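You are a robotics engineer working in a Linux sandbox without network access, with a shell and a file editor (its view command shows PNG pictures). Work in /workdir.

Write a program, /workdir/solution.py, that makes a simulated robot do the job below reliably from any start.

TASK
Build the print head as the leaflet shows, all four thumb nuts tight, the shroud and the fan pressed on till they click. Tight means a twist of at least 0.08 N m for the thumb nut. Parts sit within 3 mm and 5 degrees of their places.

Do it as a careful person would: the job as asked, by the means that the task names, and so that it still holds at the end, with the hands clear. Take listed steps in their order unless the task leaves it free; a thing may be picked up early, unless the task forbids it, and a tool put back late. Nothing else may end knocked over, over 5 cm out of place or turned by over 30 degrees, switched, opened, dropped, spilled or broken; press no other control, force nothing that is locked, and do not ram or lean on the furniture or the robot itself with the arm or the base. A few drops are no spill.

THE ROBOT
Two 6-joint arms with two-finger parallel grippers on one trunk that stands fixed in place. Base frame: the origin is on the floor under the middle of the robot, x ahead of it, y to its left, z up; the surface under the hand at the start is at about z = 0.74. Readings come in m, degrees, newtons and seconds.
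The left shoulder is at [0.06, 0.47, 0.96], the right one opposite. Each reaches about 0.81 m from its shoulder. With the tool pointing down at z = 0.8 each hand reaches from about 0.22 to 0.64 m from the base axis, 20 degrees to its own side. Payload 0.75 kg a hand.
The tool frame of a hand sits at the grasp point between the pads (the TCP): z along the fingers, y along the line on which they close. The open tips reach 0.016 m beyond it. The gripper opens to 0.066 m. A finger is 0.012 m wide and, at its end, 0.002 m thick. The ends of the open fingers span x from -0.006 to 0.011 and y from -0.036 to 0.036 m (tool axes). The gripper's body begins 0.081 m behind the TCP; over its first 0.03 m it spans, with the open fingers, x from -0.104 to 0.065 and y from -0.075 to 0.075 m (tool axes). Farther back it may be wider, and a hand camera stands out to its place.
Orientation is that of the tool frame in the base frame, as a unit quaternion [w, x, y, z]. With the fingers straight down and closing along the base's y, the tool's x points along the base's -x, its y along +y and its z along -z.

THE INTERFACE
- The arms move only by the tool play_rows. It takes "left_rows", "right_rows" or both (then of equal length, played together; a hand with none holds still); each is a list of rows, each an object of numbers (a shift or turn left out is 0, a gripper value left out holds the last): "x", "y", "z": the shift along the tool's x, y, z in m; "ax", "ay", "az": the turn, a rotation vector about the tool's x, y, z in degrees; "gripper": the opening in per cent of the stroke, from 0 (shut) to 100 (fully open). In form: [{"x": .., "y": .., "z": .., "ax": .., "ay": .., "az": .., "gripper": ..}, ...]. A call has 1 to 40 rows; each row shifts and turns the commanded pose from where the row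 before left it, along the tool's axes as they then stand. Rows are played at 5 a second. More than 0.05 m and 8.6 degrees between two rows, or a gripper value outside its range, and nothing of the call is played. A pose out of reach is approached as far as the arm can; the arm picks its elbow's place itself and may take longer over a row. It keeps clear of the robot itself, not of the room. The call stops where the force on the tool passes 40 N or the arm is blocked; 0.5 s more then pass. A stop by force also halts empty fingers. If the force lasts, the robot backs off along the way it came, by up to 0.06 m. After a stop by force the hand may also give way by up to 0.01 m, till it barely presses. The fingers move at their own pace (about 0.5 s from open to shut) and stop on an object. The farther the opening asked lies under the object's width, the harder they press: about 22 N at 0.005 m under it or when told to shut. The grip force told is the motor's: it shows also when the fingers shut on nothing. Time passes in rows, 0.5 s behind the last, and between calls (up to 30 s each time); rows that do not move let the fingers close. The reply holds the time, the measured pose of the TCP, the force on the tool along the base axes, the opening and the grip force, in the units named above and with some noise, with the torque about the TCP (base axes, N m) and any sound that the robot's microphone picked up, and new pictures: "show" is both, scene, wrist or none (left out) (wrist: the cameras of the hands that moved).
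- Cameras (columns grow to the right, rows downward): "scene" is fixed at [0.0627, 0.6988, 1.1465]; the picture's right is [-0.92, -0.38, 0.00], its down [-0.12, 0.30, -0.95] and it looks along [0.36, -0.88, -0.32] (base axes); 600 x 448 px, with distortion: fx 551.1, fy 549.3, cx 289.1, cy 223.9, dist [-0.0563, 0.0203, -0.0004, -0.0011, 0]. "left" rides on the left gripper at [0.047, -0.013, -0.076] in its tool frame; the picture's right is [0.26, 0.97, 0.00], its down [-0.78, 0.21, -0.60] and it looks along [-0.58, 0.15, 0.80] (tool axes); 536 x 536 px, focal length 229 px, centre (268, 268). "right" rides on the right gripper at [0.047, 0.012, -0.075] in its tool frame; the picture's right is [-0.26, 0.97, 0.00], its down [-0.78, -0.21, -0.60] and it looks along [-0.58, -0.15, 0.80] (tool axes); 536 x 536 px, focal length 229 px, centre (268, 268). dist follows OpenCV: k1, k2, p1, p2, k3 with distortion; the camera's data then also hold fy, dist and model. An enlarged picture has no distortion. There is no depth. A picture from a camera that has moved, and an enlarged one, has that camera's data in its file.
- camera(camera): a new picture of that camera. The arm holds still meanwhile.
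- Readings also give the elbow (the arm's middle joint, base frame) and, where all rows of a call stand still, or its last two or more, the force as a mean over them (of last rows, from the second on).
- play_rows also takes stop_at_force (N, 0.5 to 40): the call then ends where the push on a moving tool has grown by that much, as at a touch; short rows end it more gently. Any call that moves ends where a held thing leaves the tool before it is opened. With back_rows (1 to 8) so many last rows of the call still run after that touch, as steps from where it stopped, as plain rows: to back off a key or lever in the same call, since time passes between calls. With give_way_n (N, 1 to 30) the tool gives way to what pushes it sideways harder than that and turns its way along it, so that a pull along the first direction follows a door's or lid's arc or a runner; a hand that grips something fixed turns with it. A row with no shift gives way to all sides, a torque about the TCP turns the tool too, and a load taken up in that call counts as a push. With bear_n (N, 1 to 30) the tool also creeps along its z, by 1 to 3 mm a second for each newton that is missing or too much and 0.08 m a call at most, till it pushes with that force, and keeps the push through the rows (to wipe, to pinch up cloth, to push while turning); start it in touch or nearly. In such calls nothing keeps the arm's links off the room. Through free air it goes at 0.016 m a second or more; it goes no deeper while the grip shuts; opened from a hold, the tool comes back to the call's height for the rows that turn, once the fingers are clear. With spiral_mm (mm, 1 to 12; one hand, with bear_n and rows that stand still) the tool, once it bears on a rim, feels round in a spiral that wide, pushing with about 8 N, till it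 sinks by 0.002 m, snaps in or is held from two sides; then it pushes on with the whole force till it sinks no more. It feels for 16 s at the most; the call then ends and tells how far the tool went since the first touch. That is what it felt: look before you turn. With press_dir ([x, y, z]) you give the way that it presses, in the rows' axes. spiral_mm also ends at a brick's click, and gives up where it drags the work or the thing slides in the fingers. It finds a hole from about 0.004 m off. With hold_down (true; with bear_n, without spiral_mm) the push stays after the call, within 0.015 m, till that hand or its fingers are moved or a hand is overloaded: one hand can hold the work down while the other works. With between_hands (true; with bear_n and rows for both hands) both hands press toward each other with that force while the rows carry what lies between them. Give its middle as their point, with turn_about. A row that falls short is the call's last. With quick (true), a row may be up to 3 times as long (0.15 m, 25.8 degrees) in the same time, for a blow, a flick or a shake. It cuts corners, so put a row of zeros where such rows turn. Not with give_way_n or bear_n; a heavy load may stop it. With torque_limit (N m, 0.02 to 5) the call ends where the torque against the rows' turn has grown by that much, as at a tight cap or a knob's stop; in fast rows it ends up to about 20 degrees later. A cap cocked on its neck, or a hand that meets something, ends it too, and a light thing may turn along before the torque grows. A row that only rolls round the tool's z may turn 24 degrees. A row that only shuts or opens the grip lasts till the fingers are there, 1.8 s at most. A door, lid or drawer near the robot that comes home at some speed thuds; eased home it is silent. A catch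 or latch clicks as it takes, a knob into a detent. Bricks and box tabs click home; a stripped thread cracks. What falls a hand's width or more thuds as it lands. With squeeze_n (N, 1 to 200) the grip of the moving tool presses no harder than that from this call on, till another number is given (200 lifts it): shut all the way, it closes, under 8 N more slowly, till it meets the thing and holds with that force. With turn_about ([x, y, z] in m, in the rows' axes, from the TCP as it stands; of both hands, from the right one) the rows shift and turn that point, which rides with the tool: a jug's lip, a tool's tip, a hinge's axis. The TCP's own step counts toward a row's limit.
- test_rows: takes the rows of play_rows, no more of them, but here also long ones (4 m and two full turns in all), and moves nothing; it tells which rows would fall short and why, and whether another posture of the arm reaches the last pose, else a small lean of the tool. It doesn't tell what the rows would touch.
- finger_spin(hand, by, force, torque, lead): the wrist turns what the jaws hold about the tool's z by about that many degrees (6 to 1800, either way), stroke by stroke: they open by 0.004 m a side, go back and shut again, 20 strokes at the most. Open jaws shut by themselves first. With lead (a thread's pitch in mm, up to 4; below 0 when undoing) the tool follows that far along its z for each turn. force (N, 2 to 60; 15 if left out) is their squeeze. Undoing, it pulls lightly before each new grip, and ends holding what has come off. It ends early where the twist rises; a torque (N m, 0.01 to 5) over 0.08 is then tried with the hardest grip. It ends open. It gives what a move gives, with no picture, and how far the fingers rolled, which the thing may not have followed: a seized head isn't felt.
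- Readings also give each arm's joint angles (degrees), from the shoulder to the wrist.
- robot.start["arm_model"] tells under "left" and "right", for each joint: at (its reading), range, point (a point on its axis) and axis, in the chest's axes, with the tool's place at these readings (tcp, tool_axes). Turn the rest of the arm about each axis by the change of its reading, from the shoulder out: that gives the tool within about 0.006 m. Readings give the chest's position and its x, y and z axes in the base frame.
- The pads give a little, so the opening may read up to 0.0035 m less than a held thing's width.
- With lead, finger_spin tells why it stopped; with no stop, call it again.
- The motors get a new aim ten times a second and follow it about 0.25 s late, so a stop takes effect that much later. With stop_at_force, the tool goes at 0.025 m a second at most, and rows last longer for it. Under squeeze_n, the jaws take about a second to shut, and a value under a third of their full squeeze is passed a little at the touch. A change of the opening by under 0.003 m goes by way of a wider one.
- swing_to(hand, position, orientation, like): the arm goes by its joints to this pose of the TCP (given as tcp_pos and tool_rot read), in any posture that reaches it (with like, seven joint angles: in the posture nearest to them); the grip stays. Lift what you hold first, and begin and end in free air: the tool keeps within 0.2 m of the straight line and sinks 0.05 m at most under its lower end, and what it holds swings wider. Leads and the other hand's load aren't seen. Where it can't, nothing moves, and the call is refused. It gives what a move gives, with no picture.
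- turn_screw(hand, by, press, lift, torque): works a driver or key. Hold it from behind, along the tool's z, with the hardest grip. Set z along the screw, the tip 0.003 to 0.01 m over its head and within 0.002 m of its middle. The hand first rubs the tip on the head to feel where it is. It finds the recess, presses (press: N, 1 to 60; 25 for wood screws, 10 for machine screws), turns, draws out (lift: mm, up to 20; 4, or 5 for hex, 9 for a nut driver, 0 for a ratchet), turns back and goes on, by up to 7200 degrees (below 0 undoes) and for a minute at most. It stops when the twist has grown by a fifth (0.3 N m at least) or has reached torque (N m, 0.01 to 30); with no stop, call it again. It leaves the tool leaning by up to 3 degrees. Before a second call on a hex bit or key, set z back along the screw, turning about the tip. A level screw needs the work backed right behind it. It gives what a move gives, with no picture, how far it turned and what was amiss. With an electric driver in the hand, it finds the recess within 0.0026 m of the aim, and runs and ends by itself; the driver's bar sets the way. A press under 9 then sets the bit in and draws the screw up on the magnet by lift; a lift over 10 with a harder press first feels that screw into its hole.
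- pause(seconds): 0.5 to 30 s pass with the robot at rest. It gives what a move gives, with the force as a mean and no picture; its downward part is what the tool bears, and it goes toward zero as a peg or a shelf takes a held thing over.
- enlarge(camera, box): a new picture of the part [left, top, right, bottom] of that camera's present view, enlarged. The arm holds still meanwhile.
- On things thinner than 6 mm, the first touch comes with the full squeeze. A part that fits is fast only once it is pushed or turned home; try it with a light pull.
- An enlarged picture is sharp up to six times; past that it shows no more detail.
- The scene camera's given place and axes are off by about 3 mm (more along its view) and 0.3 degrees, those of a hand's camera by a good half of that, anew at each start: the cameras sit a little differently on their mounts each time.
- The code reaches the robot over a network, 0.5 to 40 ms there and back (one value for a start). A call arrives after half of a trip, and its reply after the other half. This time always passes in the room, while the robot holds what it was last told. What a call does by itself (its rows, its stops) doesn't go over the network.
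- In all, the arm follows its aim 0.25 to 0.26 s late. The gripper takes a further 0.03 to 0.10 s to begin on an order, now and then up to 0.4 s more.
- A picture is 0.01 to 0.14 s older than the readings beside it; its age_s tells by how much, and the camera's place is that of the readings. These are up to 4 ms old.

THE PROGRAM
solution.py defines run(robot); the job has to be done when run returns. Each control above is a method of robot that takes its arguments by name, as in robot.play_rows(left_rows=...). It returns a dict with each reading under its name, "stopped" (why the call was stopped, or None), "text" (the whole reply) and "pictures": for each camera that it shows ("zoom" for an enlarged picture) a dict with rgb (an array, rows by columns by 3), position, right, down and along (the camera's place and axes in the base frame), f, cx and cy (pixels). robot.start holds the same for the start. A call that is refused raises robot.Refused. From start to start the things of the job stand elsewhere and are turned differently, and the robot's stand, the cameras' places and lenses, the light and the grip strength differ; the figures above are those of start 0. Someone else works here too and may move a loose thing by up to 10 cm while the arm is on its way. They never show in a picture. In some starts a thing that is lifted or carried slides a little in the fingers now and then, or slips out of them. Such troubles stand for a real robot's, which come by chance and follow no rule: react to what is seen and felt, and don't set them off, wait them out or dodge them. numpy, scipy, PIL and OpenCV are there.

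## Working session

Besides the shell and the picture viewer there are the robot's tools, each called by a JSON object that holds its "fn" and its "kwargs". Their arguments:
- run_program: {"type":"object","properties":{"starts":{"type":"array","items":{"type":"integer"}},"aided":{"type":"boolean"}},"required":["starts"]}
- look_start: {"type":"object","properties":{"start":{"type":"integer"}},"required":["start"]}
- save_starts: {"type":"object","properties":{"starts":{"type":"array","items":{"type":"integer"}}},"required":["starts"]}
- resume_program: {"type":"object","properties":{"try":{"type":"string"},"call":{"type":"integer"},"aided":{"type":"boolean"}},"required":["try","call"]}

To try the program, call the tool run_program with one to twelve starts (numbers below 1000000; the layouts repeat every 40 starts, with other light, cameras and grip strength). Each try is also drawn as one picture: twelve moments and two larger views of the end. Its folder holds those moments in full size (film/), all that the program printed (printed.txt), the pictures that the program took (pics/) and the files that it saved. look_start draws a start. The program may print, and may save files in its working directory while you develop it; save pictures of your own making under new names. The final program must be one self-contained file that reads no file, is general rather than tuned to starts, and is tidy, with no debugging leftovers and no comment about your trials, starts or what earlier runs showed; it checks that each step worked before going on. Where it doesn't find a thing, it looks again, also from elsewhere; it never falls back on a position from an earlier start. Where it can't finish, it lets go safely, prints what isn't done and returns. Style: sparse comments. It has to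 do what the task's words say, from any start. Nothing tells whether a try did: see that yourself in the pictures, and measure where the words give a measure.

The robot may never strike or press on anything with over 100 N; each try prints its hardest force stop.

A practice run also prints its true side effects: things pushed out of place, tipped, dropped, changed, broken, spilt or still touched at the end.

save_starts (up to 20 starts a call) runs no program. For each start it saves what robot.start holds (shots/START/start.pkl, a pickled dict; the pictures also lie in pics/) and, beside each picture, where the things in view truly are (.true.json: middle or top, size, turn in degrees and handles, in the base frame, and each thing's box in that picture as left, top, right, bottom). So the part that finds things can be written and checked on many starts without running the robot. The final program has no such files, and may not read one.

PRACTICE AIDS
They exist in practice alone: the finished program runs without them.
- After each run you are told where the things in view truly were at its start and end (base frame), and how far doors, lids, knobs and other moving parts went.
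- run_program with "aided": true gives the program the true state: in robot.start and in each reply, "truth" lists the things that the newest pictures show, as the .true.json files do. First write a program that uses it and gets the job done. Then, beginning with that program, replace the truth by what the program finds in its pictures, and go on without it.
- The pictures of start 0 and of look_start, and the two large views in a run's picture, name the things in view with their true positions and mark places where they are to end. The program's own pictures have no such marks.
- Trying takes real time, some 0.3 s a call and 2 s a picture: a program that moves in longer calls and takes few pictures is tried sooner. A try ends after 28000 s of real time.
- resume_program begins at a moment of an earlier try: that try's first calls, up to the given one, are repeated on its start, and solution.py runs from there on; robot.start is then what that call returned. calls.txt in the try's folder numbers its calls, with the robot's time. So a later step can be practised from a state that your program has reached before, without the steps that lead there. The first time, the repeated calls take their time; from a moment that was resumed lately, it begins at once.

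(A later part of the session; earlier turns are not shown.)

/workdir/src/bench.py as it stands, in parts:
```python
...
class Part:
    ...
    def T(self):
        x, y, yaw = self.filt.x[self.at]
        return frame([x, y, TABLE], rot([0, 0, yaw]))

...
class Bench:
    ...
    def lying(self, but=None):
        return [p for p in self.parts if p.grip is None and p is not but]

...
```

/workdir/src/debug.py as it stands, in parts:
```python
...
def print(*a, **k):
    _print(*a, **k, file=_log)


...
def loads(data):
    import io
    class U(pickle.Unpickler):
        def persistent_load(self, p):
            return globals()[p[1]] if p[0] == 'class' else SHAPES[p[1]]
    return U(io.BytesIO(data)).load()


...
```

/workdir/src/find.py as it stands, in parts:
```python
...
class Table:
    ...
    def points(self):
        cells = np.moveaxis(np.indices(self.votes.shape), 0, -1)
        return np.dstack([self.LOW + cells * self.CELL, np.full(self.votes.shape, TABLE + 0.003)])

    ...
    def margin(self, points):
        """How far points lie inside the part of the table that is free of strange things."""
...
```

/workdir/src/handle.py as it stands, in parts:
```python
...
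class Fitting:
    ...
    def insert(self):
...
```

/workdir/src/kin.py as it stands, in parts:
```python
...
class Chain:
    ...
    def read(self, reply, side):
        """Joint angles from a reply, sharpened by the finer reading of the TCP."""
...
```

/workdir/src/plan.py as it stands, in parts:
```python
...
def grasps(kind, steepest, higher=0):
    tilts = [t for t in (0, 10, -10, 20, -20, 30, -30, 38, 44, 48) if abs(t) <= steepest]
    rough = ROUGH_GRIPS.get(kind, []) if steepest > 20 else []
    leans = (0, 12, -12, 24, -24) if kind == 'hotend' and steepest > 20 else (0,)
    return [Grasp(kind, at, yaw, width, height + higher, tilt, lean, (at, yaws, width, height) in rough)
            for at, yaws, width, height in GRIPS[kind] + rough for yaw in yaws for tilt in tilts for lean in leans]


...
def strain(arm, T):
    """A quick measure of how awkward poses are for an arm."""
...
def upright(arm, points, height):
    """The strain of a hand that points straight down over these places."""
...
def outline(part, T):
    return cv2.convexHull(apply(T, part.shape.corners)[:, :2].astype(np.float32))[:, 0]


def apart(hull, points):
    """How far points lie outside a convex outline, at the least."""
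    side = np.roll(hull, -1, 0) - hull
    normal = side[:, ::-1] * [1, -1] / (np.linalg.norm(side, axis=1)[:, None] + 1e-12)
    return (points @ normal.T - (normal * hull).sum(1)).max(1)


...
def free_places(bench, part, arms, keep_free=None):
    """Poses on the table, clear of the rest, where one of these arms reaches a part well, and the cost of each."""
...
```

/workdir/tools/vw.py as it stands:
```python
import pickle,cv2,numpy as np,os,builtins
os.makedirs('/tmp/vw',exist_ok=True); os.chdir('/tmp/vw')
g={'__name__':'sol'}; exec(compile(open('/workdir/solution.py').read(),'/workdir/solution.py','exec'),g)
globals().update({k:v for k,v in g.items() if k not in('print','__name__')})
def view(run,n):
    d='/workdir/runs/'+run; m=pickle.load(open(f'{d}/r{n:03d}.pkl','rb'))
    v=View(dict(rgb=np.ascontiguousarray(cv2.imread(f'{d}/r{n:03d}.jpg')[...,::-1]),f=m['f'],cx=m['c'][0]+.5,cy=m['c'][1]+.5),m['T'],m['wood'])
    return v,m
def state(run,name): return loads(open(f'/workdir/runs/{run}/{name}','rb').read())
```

```bash
cd /workdir; cat src/bench.py src/find.py
```

```text
KIT = {'plate': 1, 'mount': 1, 'hotend': 1, 'shroud': 1, 'fan': 1, 'wheel': 4, 'nut': 4, 'round': 2, 'hex': 2}
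# The turn (degrees) after which each kind looks the same again.
PERIOD = {'plate': 360, 'mount': 360, 'hotend': 360, 'shroud': 180, 'fan': 90, 'hex': 60, 'wheel': 1, 'nut': 1, 'round': 1}
SWAY = np.array([0.0015, 0.0003, 0.001, 0.01, 0.04, 0.02])


class Part:
    """A loose part; it rests on the table unless a hand holds it at the pose grip."""

    def __init__(self, kind, filt):
        self.kind, self.shape, self.filt = kind, SHAPES[kind], filt
        self.at = filt.add(np.zeros(3), np.zeros(3))
        self.grip, self.width, self.sure, self.score, self.missed = None, 0.0, False, 0.0, []

    @property
    def T(self):
        x, y, yaw = self.filt.x[self.at]
        return frame([x, y, TABLE], rot([0, 0, yaw]))

    def put(self, T, shift, turn):
        self.filt.reset(self.at, [T[0, 3], T[1, 3], heading(T)], np.zeros(3))
        self.doubt(shift, turn)

    def doubt(self, shift, turn):
        self.filt.loosen(self.at, [shift, shift, turn * (self.kind not in ROUND)])


class Bench:
    """Both arms and what is known of the parts on the table."""

    def __init__(self, robot):
        self.filt, self.table = Filter(), Table()
        self.arms = [Arm(robot, side, self.filt) for side in ('left', 'right')]
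        self.parts, self.loose, self.doubts = [], dict(KIT), []
        self.plate = Part('plate', self.filt)
        self.pieces = [(self.plate.shape, np.eye(4))]

    def lying(self, but=None):
        return [p for p in self.parts if p.grip is None and p is not but]

    @property
    def clicks(self):
        """How many catches were heard to take, less those heard to let go."""
        return sum(arm.snaps - arm.pops for arm in self.arms)

    def missing(self):
        return [kind for kind, count in self.loose.items() if sum(p.kind == kind and p.sure for p in self.parts) < count]

    def linked(self, arm, view, part):
        """How a part's pose in a picture changes with the filter's state, and the noise that no fit gets below."""
        at = part.T[:3, 3]
        H = -arm.slopes(at)
        H[[0, 1, 5], part.at] = np.eye(3)
        ray, depth = at - view.T[:3, 3], view.project(at)[1][2]
        edge, span = 0.00008 + 0.25 * depth / view.f, part.shape.radius
        noise = np.diag([edge ** 2] * 3 + [(edge / span) ** 2] * 3)
        noise[:3, :3] += np.outer(ray, ray) / (ray @ ray) * (edge * depth / span) ** 2
        return H, noise

    def learn(self, arm, view, part, body):
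        H, noise = self.linked(arm, view, part)
        damp = np.linalg.inv(np.eye(6) + body.info @ noise)
        self.filt.update(H, damp @ body.info, damp @ (body.info @ gap(body.T, part.T) + body.pull))

    def sight(self, arm, view, part):
        """Match one part in a picture and learn from it where the part and the hand are."""
        view.T, T = arm.pose() @ arm.eye, part.T
        uv, c = view.project(apply(T, part.shape.centre))
        size = part.shape.radius * view.f / max(c[2], 0.01)
        if c[2] < 0.02 or size < 4 or (uv < -size).any() or (uv > view.size + size).any():
            return None
        H, noise = self.linked(arm, view, part)
        others = [(p.shape, p.T, 0.001) for p in self.lying(part) if np.linalg.norm(p.T[:2, 3] - T[:2, 3]) < 0.15]
        cov = H @ self.filt.P @ H.T + noise / 4
        n = int(np.sqrt(cov[5, 5]) / 0.04) * (part.kind not in ROUND)
        body = locate(view, part.shape, T, cov, arm.blockers() + others, np.arange(-n, n + 1) * 0.1)
        good = body.count >= 16 and body.score > PASS[part.kind] and body.surprise < 30
        dbg.fit(view, part, body, good, T)  #DBG
        if good:
            self.learn(arm, view, part, body)
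        return good if body.count >= 16 else None

    def look(self, arm, box=None):
        """Take a picture; tells for each part whether it was found (None: out of sight)."""
        view = arm.picture(box)
        found = {part: self.sight(arm, view, part) for part in sorted(self.lying(), key=lambda p: -p.shape.radius)}
        view.T = arm.pose() @ arm.eye
        dbg.view(view, arm)  #DBG
        return view, found

    def check(self, arm, part):
        """Look that a part is still where it was, or forget it."""
        if self.look(arm)[1][part]:
            return
        part.doubt(0.003, 0.05)
        if not self.look(arm, arm.box_at(apply(part.T, part.shape.centre), part.shape.radius + 0.015))[1][part]:
            self.parts.remove(part)
            raise Setback('the %s is not where it was' % part.kind)

    def identify(self, arm, at, kinds):
        """Enlarge a spot, fit these kinds to it and keep the best that passes as a part."""
        shapes = {kind: self.plate.shape if kind == 'plate' else SHAPES[kind] for kind in kinds}
        view = arm.picture(arm.box_at(at, max(s.radius for s in shapes.values()) * 1.1 + 0.006))
        blockers = arm.blockers() + [(p.shape, p.T, 0.001) for p in self.lying() if np.linalg.norm(p.T[:3, 3] - at) < 0.15]
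        H, fits = arm.slopes(at), []
        for kind, shape in shapes.items():
            centre = view.on_plane(view.project(at)[0], TABLE + min(shape.centre[2], 0.01))
            uv, c = view.project(centre)
            poses = [frame([*centre[:2], TABLE]) @ turned(a) for a in np.radians(np.arange(0, PERIOD[kind], 6))]
            cov = H @ self.filt.P @ H.T + spread([0.004, 0.004, 0.001, 0.01, 0.01, 0.1 * (kind not in ROUND)])
            for _, k, shift in search(view, shape, poses, int((0.5 * shape.radius + 0.002) * view.f / c[2]), blockers, 1.5 + view.f / 900)[:6]:
                body = Body(shape, shifted(poses[k], view.on_plane(uv + shift, centre[2]) - centre), cov, blockers)
                body.colour = coloured(view, refine(view, body, (7, 6, 5, 4, 3, 2, 2)))
                dbg.cand(kind, body)  #DBG
                # Pictures of the parts stand at the back, so a find there has to be a clear one.
                least = PASS[kind] + (0.25 if centre[0] > 0.7 else 0.02)
                if body.count >= 30 and body.score > least and body.colour > 0.6 and body.surprise < 25:
                    fits.append((body.score + 0.2 * body.colour, kind, body))
        dbg.view(view, arm)  #DBG
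        if fits:
            _, kind, body = max(fits, key=lambda f: f[0])
            part = self.plate if kind == 'plate' else Part(kind, self.filt)
            if part in self.parts and part.score > body.score:
                return
            centre = apply(body.T, part.shape.centre)
            part.put(shifted(body.T, view.on_plane(view.project(centre)[0], TABLE + part.shape.centre[2]) - centre), 0.1, 0.5)
            self.learn(arm, view, part, body)
            self.parts = [p for p in self.parts if p is not part] + [part]
            part.sure, part.score = body.score > PASS[kind] + 0.25, body.score
            print('  found', kind, part.T[:2, 3] * 1000, '%.0f' % np.degrees(heading(part.T)), '%.2f %.2f' % (body.score, body.colour))  #DBG

    def scan(self, arm, least=0.55):
        """Take a picture; confirm or forget the parts that it should show, and take in new ones."""
        view, found = self.look(arm)
        for part in found:
            centre = apply(part.T, part.shape.centre)
            doubtful = found[part] is False or found[part] is None and not part.sure
            if doubtful and view.open_to(centre[None], arm.blockers(margin=0.004), 12)[0] and view.steep(centre):
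                found[part] = self.sight(arm, arm.picture(arm.box_at(centre, part.shape.radius + 0.012)), part)
                if found[part] is False:
                    print('  forget', part.kind, part.T[:2, 3] * 1000)  #DBG
                    self.parts.remove(part)
            part.sure |= bool(found[part])
        view.T = arm.pose() @ arm.eye
        for uv, kinds in self.table.spots(view, arm.blockers(margin=0.002), least):
            at = view.on_plane(uv, TABLE + 0.003)
            kinds = [kind for kind in kinds if kind in self.missing()]
            near = min(np.linalg.norm((at - a.shoulder)[:2]) for a in self.arms) < 0.78
            if kinds and near and view.open_to(at[None], [(p.shape, p.T, 0.004) for p in self.lying()])[0]:
                dbg.spot(at, kinds)  #DBG
                self.identify(arm, at, kinds)
                view.T = arm.pose() @ arm.eye
        self.parts = [p for p in self.parts if p.sure or p.kind in self.missing()]
        return view

    def fit_grip(self, arm, view):
        """Find how the held part sits in the fingers, in which it may have slid and swung."""
        part, T, view.T = arm.held, view.T, arm.eye
        fingers = [(s, F, 0.0006) for s, F in hand_parts(np.eye(4), arm.width)]

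        def fit(grip):
            lever = np.eye(6)
            lever[:3, 3:] = np.cross(np.eye(3), grip[:3, 3] - PAD).T
            return locate(view, part.shape, grip, lever @ spread(SWAY) @ lever.T, fingers)

        body = fit(part.grip)
        if body.score < PASS[part.kind] + 0.15:
            down, pivot = -arm.pose()[2, :3], frame(apply(inv(part.grip), PAD))
            grips = [frame(PAD + down * slide, rot([0, pitch, 0])) @ frame(-PAD) @ part.grip @ pivot @ turned(yaw) @ inv(pivot)
                     for slide in (0, 0.002, 0.004, 0.006) for pitch in np.arange(-0.3, 0.31, 0.1)
                     for yaw in (np.arange(-0.9, 0.91, 0.075) if part is self.plate else (0,))]
            ranked = search(view, part.shape, grips, int(view.f / 60), fingers, 1 + view.f / 900)
            other = max([body] + [fit(grips[k]) for _, k, _ in ranked[:8]], key=lambda b: b.score)
            body = other if other.score > body.score + 0.08 else body
        dbg.grip(view, part, body, arm)  #DBG
        view.T = T
        if body.score > PASS[part.kind]:
            part.grip = body.T
        return body.score > PASS[part.kind]

    def room(self, T, width, part=None, within=0.012):
        """The least distance between a hand at this pose and anything on the bench."""
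        pieces = hand_parts(T, width) + [(SHAPES['palm'], T)]
        palm = apply(T, SHAPES['palm'].corners)
        height = palm[:, 2] - TABLE
        # Tall things stand at the back of the table, leaning away.
        least = min(within, height.min() - 0.005, (self.table.margin(palm) + 0.5 * height + (palm[:, 0] < 0.6)).min())
        for other in self.lying(part):
            place = other.T
            for shape, F in pieces:
                least = min(least, clearance(shape, F, other.shape, place, within))
        return least

    def rise(self, arm, T, margin):
        """How far a hand at this pose must rise to pass over what lies there."""
        pieces = hand_parts(T, arm.width) + [(SHAPES['palm'], T)] + ([(arm.held.shape, T @ arm.held.grip)] if arm.held else [])
        pts = np.vstack([apply(F, shape.pts[::3]) for shape, F in pieces])
        need = TABLE - pts[:, 2].min()
        for other in self.lying():
            near = np.linalg.norm(pts[:, :2] - apply(other.T, other.shape.centre)[:2], axis=1) < other.shape.radius + 0.02
            if near.any():
                need = max(need, TABLE + other.shape.corners[:, 2].max() - pts[near, 2].min())
        return need + margin

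    def travel(self, arm, goal, grip=None):
        """Go to a pose, over whatever lies between."""
        for other in self.arms:
            if other is not arm and not other.parked:
                self.park(other)
        if not self.swing(arm, goal, grip):
            raise Setback('the %s arm did not get through' % arm.side)

    def swing(self, arm, goal, grip=None):
        end = arm.solve(goal)
        if end is None:
            return False
        start, margin = arm.pose(), max(0.016, 0.6 * arm.held.shape.radius) if arm.held else 0.025
        n = int(max(np.linalg.norm(gap(goal, start)[:3]) / 0.04, np.abs(end - arm.q).max() / 0.13)) + 1
        joints = np.linspace(arm.q, end, n + 1)
        poses = [arm.pose(q) for q in joints]
        level = np.linspace(start[2, 3], goal[2, 3], n + 1)
        need = np.array([T[2, 3] + self.rise(arm, T, margin) for T in poses])
        need = np.max([need, np.r_[need[1:], 0], np.r_[0, need[:-1]]], axis=0)
        if n < 2:
            need[:] = 0
        path = [arm.chain.ik(shifted(arm.chain.fk(q), UP * (z - T[2, 3])), q) for q, T, z in zip(joints, poses, np.maximum(level, need))]
        if need[0] < start[2, 3]:
            path = path[1:]
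        if need[-1] > goal[2, 3]:
            path.append(end)
        return arm.follow(path, grip)

    def park(self, arm):
        self.swing(arm, frame([0.33, 0.4 * arm.sign, TABLE + 0.2], rot([0, 0, -0.25 * arm.sign]) @ DOWN))
        arm.parked = True


# Radius of a part's spot on the table, and how much wider the bare ring round it is.
SIZES = [(0.042, 1.75, ('plate', 'mount')), (0.019, 2.0, ('shroud', 'fan', 'hotend')),
         (0.0095, 1.8, ('wheel', 'nut')), (0.0055, 1.9, ('round', 'hex'))]
# Least and greatest brightness, red to green and blue to green, relative to the wood.
TONES = {
    'dark': ((0, 0.8, 0.9), (0.9, 1.08, 1.55)), 'grey': ((0.4, 0.78, 1.05), (9, 1.03, 1.55)),
    'light': ((0.9, 0.78, 1.05), (9, 1.03, 1.55)), 'brass': ((0, 0.85, 0), (9, 1.45, 0.85)),
    'red': ((0, 1.3, 0.8), (9, 9, 1.4)), 'orange': ((0, 1.17, 0.5), (9, 1.8, 1.1)),
    'blue': ((0, 0, 1.55), (9, 0.7, 9)), 'teal': ((0, 0, 0.95), (9, 0.74, 1.5)),
}


def share(view, points, name):
    """The share of these points that have a colour."""
    r, g, b = (view.sample(view.norm, view.project(points)[0][None])[0] + 0.03).T
    tone = np.c_[g, r / g, b / g]
    return ((tone > TONES[name][0]) & (tone < TONES[name][1])).all(1).mean()


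def coloured(view, body):
    """The share of a fitted body's sample points that have the colour they should."""
    shares = []
    for name, points in body.shape.colours:
        points = apply(body.T, np.array(points) / 1000)
        points = points[view.open_to(points, [(body.shape, body.T, -0.0003), *body.blockers])]
        if len(points) > 1:
            shares.append(share(view, points, name))
    return np.mean(shares) if shares else 0


def foreign(view):
    """Where a picture shows something other than wood, be that in shade or overexposed."""
    r, g, b = np.moveaxis(view.norm + 0.03, -1, 0)
    g = np.where(view.rgb[..., 1] > 240, np.maximum(g, b), g)
    r = np.where(view.rgb[..., 0] > 240, np.maximum(r, g), r)
    tone = np.log(np.dstack([g, r / g, b / g]))
    bare = ((g > 0.36) & (np.abs(tone[..., 1]) < 0.11) & (np.abs(tone[..., 2]) < 0.16)).astype(np.float32)
    weight = cv2.GaussianBlur(bare, (0, 0), 9) + 1e-3
    local = cv2.GaussianBlur(tone * bare[..., None], (0, 0), 9) / weight[..., None]
    odd = (np.linalg.norm((tone - local) / [0.45, 0.09, 0.13], axis=2) > 1) | (weight < 0.15)
    return cv2.morphologyEx(odd.astype(np.uint8), cv2.MORPH_CLOSE, np.ones((3, 3), np.uint8))


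class Table:
    """A map of the table top, seen from above."""

    CELL, LOW = 0.002, np.array([0.1, -0.56])

    def __init__(self):
        self.votes = np.zeros((340, 560), np.float32)
        self.covered = np.zeros(self.votes.shape, np.uint8)
        self.depth = None

    @property
    def points(self):
        cells = np.moveaxis(np.indices(self.votes.shape), 0, -1)
        return np.dstack([self.LOW + cells * self.CELL, np.full(self.votes.shape, TABLE + 0.003)])

    def cells(self, points):
        return np.clip(np.round((points[:, :2] - self.LOW) / self.CELL).astype(np.int32), 0, np.array(self.votes.shape, np.int32) - 1)

    def flatten(self, view, blockers):
        """Which cells a picture shows, and which of them aren't bare."""
        points = self.points
        coarse = points[1::3, 1::3]
        seen = view.open_to(coarse.reshape(-1, 3), blockers).reshape(coarse.shape[:2]) & view.steep(coarse)
        seen = (cv2.resize(seen.astype(np.float32), self.votes.shape[::-1]) > 0.9).astype(np.float32)
        return seen, seen * view.sample(foreign(view).astype(np.float32), view.project(points)[0])

    def spots(self, view, blockers, least):
        """Pixels where something of a part's size stands out, with the kinds of that size and colour; large ones first."""
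        seen, odd = self.flatten(view, blockers)
        points, out = self.points, []
        for radius, wider, kinds in SIZES:
            k = radius / self.CELL
            n = int(k * wider + 2)
            d = np.hypot(*np.mgrid[-n:n + 1, -n:n + 1])
            (inside, a), (around, b) = ([cv2.filter2D(m, -1, (zone / zone.sum()).astype(np.float32)) for m in (odd, seen)]
                                        for zone in (d <= k, np.abs(d - k * wider) < 1.5))
            score = (inside / (a + 1e-3) - around / (b + 1e-3)) * (a > 0.8) * (b > 0.5)
            disc = np.c_[np.argwhere(d <= k) - n, np.zeros((d <= k).sum())] * self.CELL
            while score.max() > least:
                i, j = np.unravel_index(score.argmax(), score.shape)
                fitting = [kind for kind in kinds if share(view, points[i, j] + disc, SHAPES[kind].colours[0][0]) > 0.08]
                out.append((view.project(points[i, j])[0], fitting))
                cv2.circle(score, (int(j), int(i)), int(1.5 * k) + 1, 0, -1)
        return out

    def see(self, view, blockers):
        seen, odd = self.flatten(view, blockers)
        self.votes += seen - 2 * odd
        self.depth = None

    def cover(self, hull):
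        cv2.fillConvexPoly(self.covered, self.cells(hull)[:, ::-1].copy(), 1)
        self.depth = None

    def margin(self, points):
        """How far points lie inside the part of the table that is free of strange things."""
        if self.depth is None:
            free = (self.votes > 0).astype(np.uint8) | cv2.dilate(self.covered, np.ones((13, 13), np.uint8))
            free = cv2.medianBlur(free, 3)
            free &= cv2.dilate(cv2.fillConvexPoly(np.zeros_like(free), cv2.convexHull(cv2.findNonZero(self.covered)), 1),
                               cv2.getStructuringElement(cv2.MORPH_ELLIPSE, (61, 61)))
            inside, outside = (cv2.distanceTransform(m, cv2.DIST_L2, 5) for m in (free, 1 - free))
            self.depth = (inside - outside) * self.CELL
        return self.depth[tuple(self.cells(points).T)]

    def holds(self, hull, margin):
        rim = np.vstack([hull + (np.roll(hull, 1, 0) - hull) * t for t in np.arange(0, 1, 0.2)])
        return self.margin(rim).min() >= margin
```

```bash
cd /workdir; cat tools/fake.py tools/why.py tools/build.py; cat src/models.py
```

```text
# kinematic stand-in to catch plain bugs and planning failures: no pictures of use
import sys,os,pickle,json,time,numpy as np,builtins
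s=int(sys.argv[1]); os.makedirs(f'/tmp/fk{s}',exist_ok=True); os.chdir(f'/tmp/fk{s}')
g={'__name__':'sol'}; exec(compile(open('/workdir/solution.py').read(),'/workdir/solution.py','exec'),g)
st=pickle.load(open(f'/workdir/shots/{s%20}/start.pkl','rb')); rng=np.random.default_rng(s)
th={}
for c in ['scene','left','right']:
    for t in json.load(open(f'/workdir/shots/{s%20}/pics/000_{c}.true.json'))['things']: th[tuple(t['centre'])]=t
st['truth']=list(th.values())
from scipy.spatial.transform import Rotation
W=[.018]; stats={'pick':0,'tilt':[], 'room':[]}
class R:
    start=st
    class Refused(Exception): pass
    def __init__(s):
        s.c={h:g['Chain'](st,h) for h in('left','right')}; s.q={h:s.c[h].read(st,h) for h in s.c}; s.w={h:.066 for h in s.c}; s.t=0
    def rep(s):
        r={'stopped':None,'text':'','pictures':{},'clock':s.t}
        for h in s.c:
            T,p,_=s.c[h].links(s.q[h]); x,y,z,w=Rotation.from_matrix(T[:3,:3]).as_quat()
            r.update({h+'_tcp_pos':T[:3,3],h+'_tool_rot':[w,x,y,z],h+'_elbow':p[2],h+'_joint angles':np.insert(np.degrees(s.q[h]),2,0),h+'_grip_width':s.w[h],h+'_force':[0,0,0],h+'_ft_torque':[0,0,0]})
        return r
    def play_rows(s,**kw):
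        for h in s.c:
            assert len(kw.get(h+'_rows',[]))<=40
            for row in kw.get(h+'_rows',[]):
                v=np.array([row.get(k,0) for k in('x','y','z','ax','ay','az')]); assert np.linalg.norm(v[:3])<=.05 and (np.linalg.norm(v[3:])<=8.6 or not v[:5].any() and abs(v[5])<=24),v
                s.q[h]=s.c[h].ik(s.c[h].fk(s.q[h])@g['frame'](v[:3],g['rot'](np.radians(v[3:]))),s.q[h]); s.t+=.2
                lim=s.c[h].limits
                if (s.q[h]<lim[:,0]-.02).any() or (s.q[h]>lim[:,1]+.02).any(): print('LIMIT',h,np.degrees(s.q[h]).round())
                if 'gripper' in row: s.w[h]=row['gripper']*.00066 or W[0]
        s.t+=.5
        r=s.rep(); r['stopped']='twist' if 'torque_limit' in kw else None
        return r
    def camera(s,camera): r=s.rep(); r['pictures']={camera:st['pictures'][camera]}; return r
    def enlarge(s,camera,box): r=s.rep(); r['pictures']={'zoom':st['pictures'][camera]}; return r
G=type('G',(),g)
g['Arm'].dead_band=lambda s,q:np.zeros((2,6))
g['Arm'].lean=lambda s,f,then=():s.play([{}]+list(then))
g['Arm'].bear=lambda s,f:None
g['Bench'].fit_grip=lambda *a:True
g['Bench'].sight=lambda *a:True
g['Debug'].view=lambda *a:None
g['Debug'].save=lambda *a:None
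g['Fitting'].rests=lambda s:True
g['Fitting'].home=lambda s:(s.press((8,)),True)[1]
def fp(s):
    s.show(s.up); P=g['frame'](s.place[:3,3]); s.bench.plate.put(P@g['turned'](-np.radians(rng.exponential(2)))@g['inv'](P)@s.bench.plate.T,.001,.01)
g['Nut'].follow_plate=fp
g['press_shroud']=lambda b:None
g['Fitting'].review=lambda s:(0,0)
g['Fitting'].off=lambda s:(0,0)
g['Fitting'].comes_along=lambda s:True
def synth(b):
    pool=pickle.load(open('/workdir/view/allp.pkl','rb')); hulls=[]; x0=rng.uniform(.2,.29)
    for kind,n in g['KIT'].items():
        X=np.array([p[2:] for p in pool if p[1]==(kind if kind!='fan' else 'nut')])
        for _ in range(n):
            while True:
                xy=X[rng.integers(len(X))]+rng.normal(0,.04,2)
                p=b.plate if kind=='plate' else g['Part'](kind,b.filt) if 0 else None
                T=g['frame']([*xy,.74],g['rot']([0,0,rng.uniform(0,6.3)]))
                h=g['cv2'].convexHull(g['apply'](T,g['SHAPES'][kind].corners)[:,:2].astype(np.float32))[:,0]
                if np.hypot(xy[0]-.06,abs(xy[1])-.47)<.725 and x0<h[:,0].min()+.01 and h[:,0].max()<x0+.43 and abs(xy[1])<.45 and all(min(g['apart'](h,o).min(),g['apart'](o,h).min())>.016 for o in hulls): break
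            hulls.append(h); p=p or g['Part'](kind,b.filt); p.sure=True; p.put(T,.001,.01); b.parts.append(p)
    pts=b.table.points
    b.table.votes[(pts[...,0]>x0-.045)&(pts[...,0]<x0+.47)&(np.abs(pts[...,1])<.42)]=1
    for p in b.parts: b.table.cover(g['outline'](p,p.T))
    for a in b.arms: b.filt.x[a.offsets]=rng.normal(0,np.radians([.6,.6,1,2.3,2.3,2.5])); b.filt.x[a.shift]=rng.normal(0,.003,3)
def survey(b):
    if s>=100: return synth(b)
    for t in st['truth']:
        kind=g['NAMES'].get(t['name'])
        if kind:
            p=b.plate if kind=='plate' else g['Part'](kind,b.filt); p.sure=True
            p.put(g['frame']([*t['centre'][:2],.74],g['rot']([0,0,np.radians(t['yaw'])])),.001,.01); b.parts.append(p)
    f=f'/workdir/view/bench{s}.pkl'
    if os.path.exists(f):
        old=g['loads'](open(f,'rb').read()); b.table=old.table
        b.parts=[]
        for o in old.parts:
            p=b.plate if o.kind=='plate' else g['Part'](o.kind,b.filt); p.sure=True; p.put(o.T,.001,.01); b.parts.append(p)
        return
    for kind in b.missing():
        p=g['Part'](kind,b.filt); p.sure=True; p.put(g['frame']([.3,-.3-.04*len(b.parts)%.1,.74]),.001,.01); b.parts.append(p); print('invented',kind)
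    P=np.array([p.T[:2,3] for p in b.parts]); pts=b.table.points
    b.table.votes[(pts[...,0]>P[:,0].min()-.04)&(pts[...,0]<P[:,0].max()+.04)]=1
    for p in b.parts: b.table.cover(g['outline'](p,p.T))
g['survey']=survey
pick=g['take_hold']
def pick2(bench,arm,part,grasp):
    W[0]=grasp.width-.001; stats['pick']+=1
    if grasp.tilt: stats['tilt'].append((part.kind,grasp.tilt))
    return pick(bench,arm,part,grasp)
g['take_hold']=pick2
fetch0=g['fetch']
def fetch2(b,kind,seat):
    parts=list(b.parts)
    try: return fetch0(b,kind,seat)
    except g['Setback']:
        b.parts=parts
        for a in b.arms: a.robot=None
        open('fail.pkl','wb').write(g['dumps']((b,kind,seat))); raise
g['fetch']=fetch2
def rec(b): print(s,'FAILED',[l for l in open('log.txt') if l.startswith('Try')]); os._exit(0)
g['recover']=rec
t0=time.time()
g['run'](R())
log=open('log.txt').read().split('\n')
print(s,stats['pick'],stats['tilt'],sum(l.startswith('== site') for l in log),sum('slid' in l for l in log),[l[:60] for l in log if l.startswith(('Try','Stop','END'))])
import sys; sys.path.insert(0,'/workdir/tools')
from vw import *
np.set_printoptions(precision=3,suppress=True)
for s in sys.argv[1:]:
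    b,kind,seat=loads(open(f'/tmp/fk{s}/fail.pkl','rb').read())
    print('####',s,kind,'plate',b.plate.T[:2,3],np.degrees(heading(b.plate.T)).round(),'seat',(b.plate.T@seat)[:3,3],awkward(b,b.plate.T@seat))
    def funnel(arm,poses,p):
        n=[0]*6; tl=set()
        for T,gr,w in poses:
            if strain(arm,T)==np.inf: continue
            n[0]+=1; tl.add(gr.tilt)
            if any(arm.solve(shifted(T,UP*z),.0015) is None for z in(0,.045)): continue
            n[1]+=1
            m=b.table.margin; b.table.margin=lambda p:np.ones(len(p)); r=b.room(shifted(T,UP*.003),w,p); b.table.margin=m
            if r<=.002: continue
            n[2]+=1
            if b.room(shifted(T,UP*.003),w,p)<=.002: continue
            n[3]+=1
            if min(clearance(sh,F,p.shape,np.eye(4)) for sh,F in hand_parts(gr.onto,gr.opening)+[(SHAPES['palm'],gr.onto)])>.002: n[4]+=1
        return n[:5],sorted(tl)
    for p in b.lying():
        if p.kind!=kind: continue
        h=outline(p,p.T)
        print(kind,p.T[:2,3],'yaw %.0f'%np.degrees(heading(p.T)),sorted((round(1000*min(apart(h,outline(o,o.T)).min(),apart(outline(o,o.T),h).min())),o.kind) for o in b.lying(p))[:3])
        for arm in b.arms:
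            print('  ',arm.side,'r %.3f'%np.linalg.norm((p.T[:3,3]-arm.shoulder)[:2]),funnel(arm,[(p.T@gr.onto,gr,gr.opening) for gr in grasps(kind,50)],p),'seat',funnel(arm,[(b.plate.T@seat@turned(np.radians(a))@gr.T,gr,gr.width+.008) for gr in grasps(kind,STEEPEST[kind])[:12] for a in TURNS[kind]],p))
        seats,costs=free_places(b,p,b.arms); print('   free',len(costs)//18)
"""build.py dev [state.pkl] | build.py final"""
import sys,re,base64,zlib,os
main=sys.argv[1]
mods=['kin','shape','models','see','arm','plan','find','bench','handle']
src=''.join(open(f'/workdir/src/{m}.py').read().rstrip('\n')+'\n' for m in mods)
job=open('/workdir/src/job.py').read()
if main=='final':
    src='\n'.join(l[4:-9] if l.endswith('#DEDENT') else l for l in (src+job).split('\n') if not l.endswith('#DBG'))
else:
    src+=open('/workdir/src/debug.py').read()
    src+='\nSTATE = %r\n'%([base64.b64encode(zlib.compress(open(f,'rb').read())) for f in sys.argv[2:]])
    src+=job
    if main!='dev': src+=open(f'/workdir/src/{main}.py').read()
compile(src,'solution.py','exec')
open('/workdir/solution.py','w').write(src)
print(len(src.split('\n')),'lines')

POSTS = np.array([(-40, 30), (40, 30), (-40, -30), (40, -30)])
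DECK, POST_TOP = 6, 41


def plate_shape():
    s = Shape(2.5)
    s.prism(rounded(-54, 54, -44, 44, 5.9), DECK - 1.8, DECK, inner=0.3)
    s.box(-16, 16, 34.3, 42.8, DECK, DECK + 8.9)
    for at in POSTS:
        s.lathe([(2.5, DECK), (2.5, POST_TOP - 1.5), (1.4, POST_TOP)], at, 12, inner=0)
        s.mark(circle(1.4, at, 8), POST_TOP, 0.4)
    s.colours = [('dark', [(x, y, DECK) for x in (-45, -20, 0, 20, 45) for y in (-35, -12, 12)]),
                 ('red', [(x, 39, DECK + 8.9) for x in (-10, 0, 10)])]
    return s


def round_shape():
    s = Shape(1.5)
    s.lathe([(5.5, 0), (6, 0.5), (6, 8.5)], inner=0)
    s.mark(circle(5.5), 9)
    s.mark(circle(3.3), 9, 0.8)
    s.mark(circle(2.8), 8.5, 0.4)
    s.colours = [('grey', [(*p, 9) for p in circle(4.4, sides=8)])]
    return s


def hex_shape():
    s = Shape(1.5)
    s.lathe([(6.79, 0), (6.79, 9)], sides=6)
    s.mark(circle(2.95), 9, 0.7)
    s.colours = [('brass', [(*p, 9) for p in circle(4.5, sides=8)])]
    return s


def wheel_shape():
    s = Shape(2)
    s.lathe([(9.9, 0), (12, 1.9), (12, 8.1), (9.9, 10)], inner=0)
    s.mark(circle(8.05), 10)
    s.mark(circle(3.3), 10, 0.5)
    s.colours = [('dark', [(*p, 9.5) for p in circle(10.2, sides=8)]), ('grey', [(*p, 10) for p in circle(5.6, sides=8)])]
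    return s


def nut_shape():
    s = Shape(2)
    s.lathe([(9.62, 0), (9.62, 10)], weight=0.6)
    s.mark(circle(4.255), 10, 1.5)
    s.colours = [('blue', [(*p, 10) for p in circle(7, sides=8)])]
    return s


def mount_shape():
    s = Shape(2.5)
    s.prism(rounded(-52, 52, 20, 40, 3), 4, 8, inner=0.4)
    s.prism(rounded(-52, 52, -40, -20, 3), 4, 8, inner=0.4)
    s.box(-23, 23, -22, 22, 4, 8, inner=0.4)
    for at in POSTS:
        s.lathe([(5, 0), (5, 4)], at, 8, weight=0)
        s.mark(circle(2.8, at, 16), 8)
    rail = [(11.3, 8), (14.9, 8), (11.3, 16.3), (14.9, 16.3), (12.3, 18), (13.9, 18)]
    for k in (-1, 1):
        s.solid([(k * x, y, z) for y in (-8, 19.2) for x, z in rail], weight=0.3, inner=0.5)
        s.solid([(k * x, y, z) for z, d in ((8, 0), (23.3, 0), (25.7, 1.2))
                 for x in (6.3 + d, 17) for y in (23.6 + d, 28.8 - d)], weight=0.4)
    s.box(-6.3, 6.3, 23.6, 28.8, 8, 13, weight=0)
    s.colours = [('orange', [(x, y, 8) for x in (-48, -28, 0, 28, 48) for y in (-34, -25, 35)] + [(19, 0, 8), (-19, 0, 8)])]
    return s


def hotend_shape():
    s = Shape(2)
    s.box(-11, 11, -10.8, 15, 0, 22, inner=0.3, weight=0.6)
    s.solid([(x * (10 - 0.8 * (i != 0)), -20.75 + y * (6.25 - 0.8 * (i != 1)), 11 + z * (7.5 - 0.8 * (i != 2)))
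             for x in (-1, 1) for y in (-1, 1) for z in (-1, 1) for i in range(3)], inner=0)
    for r0, r1, y0, y1, weight, inner in [(0.5, 2.6, -34, -31.2, 0.5, 0), (3.8, 3.8, -31.2, -27, 0.5, 0), (8, 8, 15, 20.2, 0.5, 0.3),
                                          (6, 6, 20.2, 26.2, 0.5, 0), (8, 8, 26.2, 30, 0.7, 0.3), (3.2, 3.2, 30, 34, 1, 0)]:
        s.lathe([(r0, y0), (r1, y1)], (0, 11), 16, 'y', weight=weight, inner=inner)
    s.colours = [('grey', [(x, y, 22) for x in (-6, 0, 6) for y in (-6, 2, 10)]),
                 ('red', [(x, y, 18.5) for x in (-6, 0, 6) for y in (-23, -19)])]
    return s


def shroud_shape():
    s = Shape(2.5)
    s.box(-23, 23, -23, 23, 23, 26, inner=0.5)
    s.mark(circle(14, sides=32), 26)
    for k in (-1, 1):
        s.box(k * 15, k * 20, -23, 23, 0, 23, inner=0.4)
        for j in (-1, 1):
            s.box(k * 20.6, k * 23, j * 12.3, j * 23, 26, 31, inner=0.3)
            s.box(k * 12.3, k * 23, j * 20.6, j * 23, 26, 31, inner=0.3)
    s.colours = [('teal', [(*p, 26) for p in circle(18, sides=12)])]
    return s


def fan_shape():
    s = Shape(2.5)
    s.prism(rounded(-20, 20, -20, 20, 3), 0, 10, inner=0.4)
    s.mark(circle(9, sides=32), 10)
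    s.mark(circle(18.4, sides=32), 10, 0.3)
    for k in (-1, 1):
        for j in (-1, 1):
            s.mark(circle(1.6, (16 * k, 16 * j), 10), 10, 0.3)
    s.colours = [('dark', [(*p, 10) for p in circle(16, sides=12)]), ('light', [(*p, 10) for p in circle(5, sides=6)])]
    return s


def finger_shape(k):
    s = Shape(2)
    tip = [(x, y, 16) for x in (-1.3, 8.5) for y in (0.2, 2.3)]
    root = [(21.4, 4.8, -40), (-19.7, 4.8, -40), (21.1, 22, -40), (-18, 22, -40)]
    s.solid([(x, k * y, z) for x, y, z in tip + root], inner=0)
    bow = [(21, -40), (29, -47), (31.5, -54), (30, -61), (24, -68), (21, -95), (-26, -95), (-26, -57), (-19, -40)]
    s.solid([(x, k * y, z) for x, z in bow for y in (4.5 - (z + 40) * 0.08, 25)], weight=0)
    return s


def palm_shape():
    s = Shape(8)
    s.box(-30, 30, -75, 75, -200, -81)
    s.box(25, 65, -28, 28, -111, -66)
    s.box(-112, -25, -28, 28, -165, -81)
    return s


SHAPES = {name: s.done() for name, s in {
    'plate': plate_shape(), 'round': round_shape(), 'hex': hex_shape(),
    'wheel': wheel_shape(), 'nut': nut_shape(), 'mount': mount_shape(), 'hotend': hotend_shape(),
    'shroud': shroud_shape(), 'fan': fan_shape(), 'finger+': finger_shape(1), 'finger-': finger_shape(-1),
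    'palm': palm_shape()}.items()}
```

```bash
cd /workdir; python3 tools/build.py dev; (time python3 tools/fake.py 119) 2>&1 | tail -5 & (time python3 tools/fake.py 139) 2>&1 | tail -5; wait; python3 tools/fake.py 124; python3 tools/why.py 119 139 124; tail -5 /tmp/fk119/log.txt
```

```text
2166 lines

real	0m8.970s
user	0m8.593s
sys	0m0.091s

real	0m15.473s
user	0m15.048s
sys	0m0.056s
#### 119 mount plate [ 0.35 -0.2 ] -87.0 seat [ 0.35  -0.2    0.765] False
mount [0.557 0.361] yaw 6 [(160, 'hotend'), (244, 'shroud'), (277, 'nut')]
   left r 0.509 ([78, 76, 76, 69, 51], [-30, -20, -10, 0, 10, 20, 30, 38, 44, 48]) seat ([0, 0, 0, 0, 0], [])
   right r 0.968 ([0, 0, 0, 0, 0], []) seat ([10, 10, 10, 10, 6], [-20, -10, 0, 10, 20])
   free 204
#### 139 mount plate [ 0.394 -0.098] -17.0 seat [ 0.394 -0.098  0.765] False
mount [0.593 0.238] yaw 83 [(126, 'fan'), (218, 'nut'), (242, 'hotend')]
   left r 0.581 ([59, 48, 48, 39, 28], [-30, -20, -10, 0, 10, 20, 30, 38, 44, 48]) seat ([0, 0, 0, 0, 0], [])
   right r 0.886 ([0, 0, 0, 0, 0], []) seat ([10, 10, 10, 10, 6], [-20, -10, 0, 10, 20])
   free 187
#### 124 nut plate [ 0.38  -0.142] -173.0 seat [ 0.415 -0.107  0.773] False
nut [ 0.303 -0.36 ] yaw 170 [(160, 'plate'), (247, 'shroud'), (345, 'fan')]
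   left r 0.865 ([0, 0, 0, 0, 0], []) seat ([0, 0, 0, 0, 0], [])
   right r 0.266 ([118, 106, 106, 106, 106], [-30, -20, -10, 10, 20, 30, 38, 44, 48]) seat ([288, 276, 276, 276, 276], [0])
   free 1050
nut [0.366 0.145] yaw 95 [(70, 'hotend'), (95, 'fan'), (192, 'shroud')]
   left r 0.446 ([234, 224, 221, 221, 221], [-30, -20, -10, 0, 10, 20, 30, 38, 44, 48]) seat ([0, 0, 0, 0, 0], [])
   right r 0.687 ([21, 13, 13, 13, 13], [-30, 30, 38, 44, 48]) seat ([288, 276, 276, 276, 276], [0])
   free 1065
    settle [ 0. -0.  0. -0.  0. -0.]
    settle [ 0.  -0.  -0.5 -0.   0.  -0. ]
    settle [ -0.   0. -25.   0.   0.  -0.]
    settle [-0.01  0.01 -0.    0.    0.    0.  ]
Trying again: there is no mount within reach.
```

```bash
cd /workdir; cat tools/vw.py | head -30; cat > /tmp/w2.py <<'E'
import sys; sys.path.insert(0,'/workdir/tools')
from vw import *
np.set_printoptions(precision=3,suppress=True,linewidth=160)
for s in (119,139):
    b,kind,seat=loads(open(f'/tmp/fk{s}/fail.pkl','rb').read())
    p=[p for p in b.lying() if p.kind==kind][0]
    print([(o.kind,o.T[:2,3]) for o in b.lying()])
    seats,costs=free_places(b,p,[b.arms[1]])
    print(len(seats)//18, seats[:,1,3].max())
    seats2,costs2=free_places(b,p,[b.arms[0]])
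    print(len(seats2)//18, seats2[:,1,3].min())
    n=0
    for gr in grasps(kind,50):
        if strain(b.arms[0],p.T@gr.onto)<np.inf:
            c=strain(b.arms[0],seats@gr.T); n+=np.isfinite(c).sum()
    print('finite',n)
    pts=b.table.points[::6,::6]
    for row in pts:
        if .24<row[0,0]<.6:
            m=b.table.margin(row); hs=[outline(o,o.T) for o in b.lying(p)]
            free=np.min([apart(h,row[:,:2]) for h in hs]+[m+.006],0)-np.linalg.norm(p.shape.corners[:,:2],axis=1).max()
            l,r=[np.isfinite(upright(a,row,.06)) for a in b.arms]
            print('%.2f'%row[0,0],''.join((' LRB'[a+2*c] if f>.016 else '#' if f<-.06 else '.') for f,a,c in zip(free,l,r))[::-1])
E
python3 /tmp/w2.py
```

```text
import pickle,cv2,numpy as np,os,builtins
os.makedirs('/tmp/vw',exist_ok=True); os.chdir('/tmp/vw')
g={'__name__':'sol'}; exec(compile(open('/workdir/solution.py').read(),'/workdir/solution.py','exec'),g)
globals().update({k:v for k,v in g.items() if k not in('print','__name__')})
def view(run,n):
    d='/workdir/runs/'+run; m=pickle.load(open(f'{d}/r{n:03d}.pkl','rb'))
    v=View(dict(rgb=np.ascontiguousarray(cv2.imread(f'{d}/r{n:03d}.jpg')[...,::-1]),f=m['f'],cx=m['c'][0]+.5,cy=m['c'][1]+.5),m['T'],m['wood'])
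    return v,m
def state(run,name): return loads(open(f'/workdir/runs/{run}/{name}','rb').read())
[('plate', array([ 0.35, -0.2 ])), ('mount', array([0.557, 0.361])), ('hotend', array([0.395, 0.157])), ('shroud', array([0.423, 0.008])), ('fan', array([ 0.631, -0.336])), ('nut', array([ 0.436, -0.093])), ('nut', array([ 0.533, -0.209])), ('nut', array([ 0.314, -0.073])), ('nut', array([0.339, 0.082]))]
35 -0.2849999999999999
169 0.09000000000000041
finite 0
0.24 ###################################.....................######################################
0.26 ###############################..............................#################################
0.27 ############################......................................############################
0.28 ##########################...........................................#########################
0.29 #########################...............................................######################
0.30 ########################............................##.....########........###################
0.32 #######################.............................##.....##########........#################
0.33 ######################.................##..................#########............##############
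0.34 ####################...................##..................#########..............############
0.35 ###################....................##..................#########..............############
0.36 ##################.........................................#########..............############
0.38 #################.................##.......................#########..............############
0.39 ################................####.......................#########.......R.......###########
0.40 ###############.........L.......###..........##...................##......RR........##########
0.41 ##############.........LL......###..........#####.........................RR........##########
0.42 #############.........LLL.......#..........######.....#...................RR........##########
0.44 ############.........LLLL...................####.....###.................RRR.......###########
0.45 ############........LLLLL....................##.......#..................RRR......############
0.46 ############.......LLLLLLL....................#.........................RRRR......############
0.47 ############......LLLLLLLLL...........................................RRRRRR......############
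0.48 ############......LLLLLLLLLL.........LL................................RRRRR......############
0.50 ############......LLLLLLLLLLL......LLLLL...............................RRRRR......############
0.51 ############......LLLLLLLLLLLLLLLLLLLLL  ..............................RRRRR......############
0.52 ############......LLLLLLLLLLLLLLLLLLLL    ......... ............#.......RRRR......############
0.53 ############......LLLLLLLLLLLLLLLLLL        ......       ......##.................############
0.54 ############......LLLLLLLLLLLLLLLLL          ....        .......#.................############
0.56 ############......LLLLLLLLLLLLLLL             ..         .........................############
0.57 ############......LLLLLLLLLLLLLL                         .........................############
0.58 ############......LLLLLLLLLLLL                            ........................############
0.59 ############......LLLLLLLLLL                               .......................############
[('plate', array([ 0.394, -0.098])), ('mount', array([0.593, 0.238])), ('hotend', array([0.28 , 0.169])), ('shroud', array([ 0.402, -0.34 ])), ('fan', array([0.395, 0.171])), ('nut', array([0.275, 0.001])), ('nut', array([0.387, 0.031])), ('nut', array([ 0.29 , -0.253])), ('nut', array([ 0.465, -0.255]))]
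57 -0.10999999999999976
130 0.05250000000000038
finite 68
0.24 ########################................................................######################
0.26 #######################.......###........................................#####################
0.27 ######################........####............##..........................####################
0.28 #####################..........####...........##...................##......###################
0.29 #####################...........###................................##.......##################
0.30 ####################.............##...........................................################
0.32 ####################...........................................................###############
0.33 ####################....................................#.......................##############
0.34 ###################..................................#####......................##############
0.35 ###################...............................########.......................#############
0.36 ###################...............................########........................############
0.38 ##################.............###.........##.....#########...............###.....############
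0.39 ##################.............####........##......########.............#####.....############
0.40 ##################............#####.........#......########..............#####....############
0.41 ##################.............###.................#########.............#####....############
0.42 #################...................................########..............###.....############
0.44 #################...................................########..............#.......############
0.45 #################.......L...........................#####.........................############
0.46 #################.......LL.............L.............#.............##.............############
0.47 #################.......LLL...........LLLL.........................##............#############
0.48 #################......LLLLLL........LLLLLL   ...................................#############
0.50 #################......LLLLLLL.....LLLLLLL     ..................................#############
0.51 #################......LLLLLLLLLLLLLLLLLL       ................................##############
0.52 #################......LLLLLLLLLLLLLLLL          ..........RRR..................##############
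0.53 #################......LLLLLLLLLLLLLLL            ......RRRRRRR.................##############
0.54 #################......LLLLLLLLLLLLLL                   RRRRRRRRR..............###############
0.56 #################......LLLLLLLLLLLL                       RRRRRRRRRRRRRR.......###############
0.57 #################......LLLLLLLLLLL                         RRRRRRRRRRRRR......################
0.58 #################......LLLLLLLLL                             RRRRRRRRRR.......################
0.59 #################.......LLLLLL                                 RRRRRRRR.......################
```

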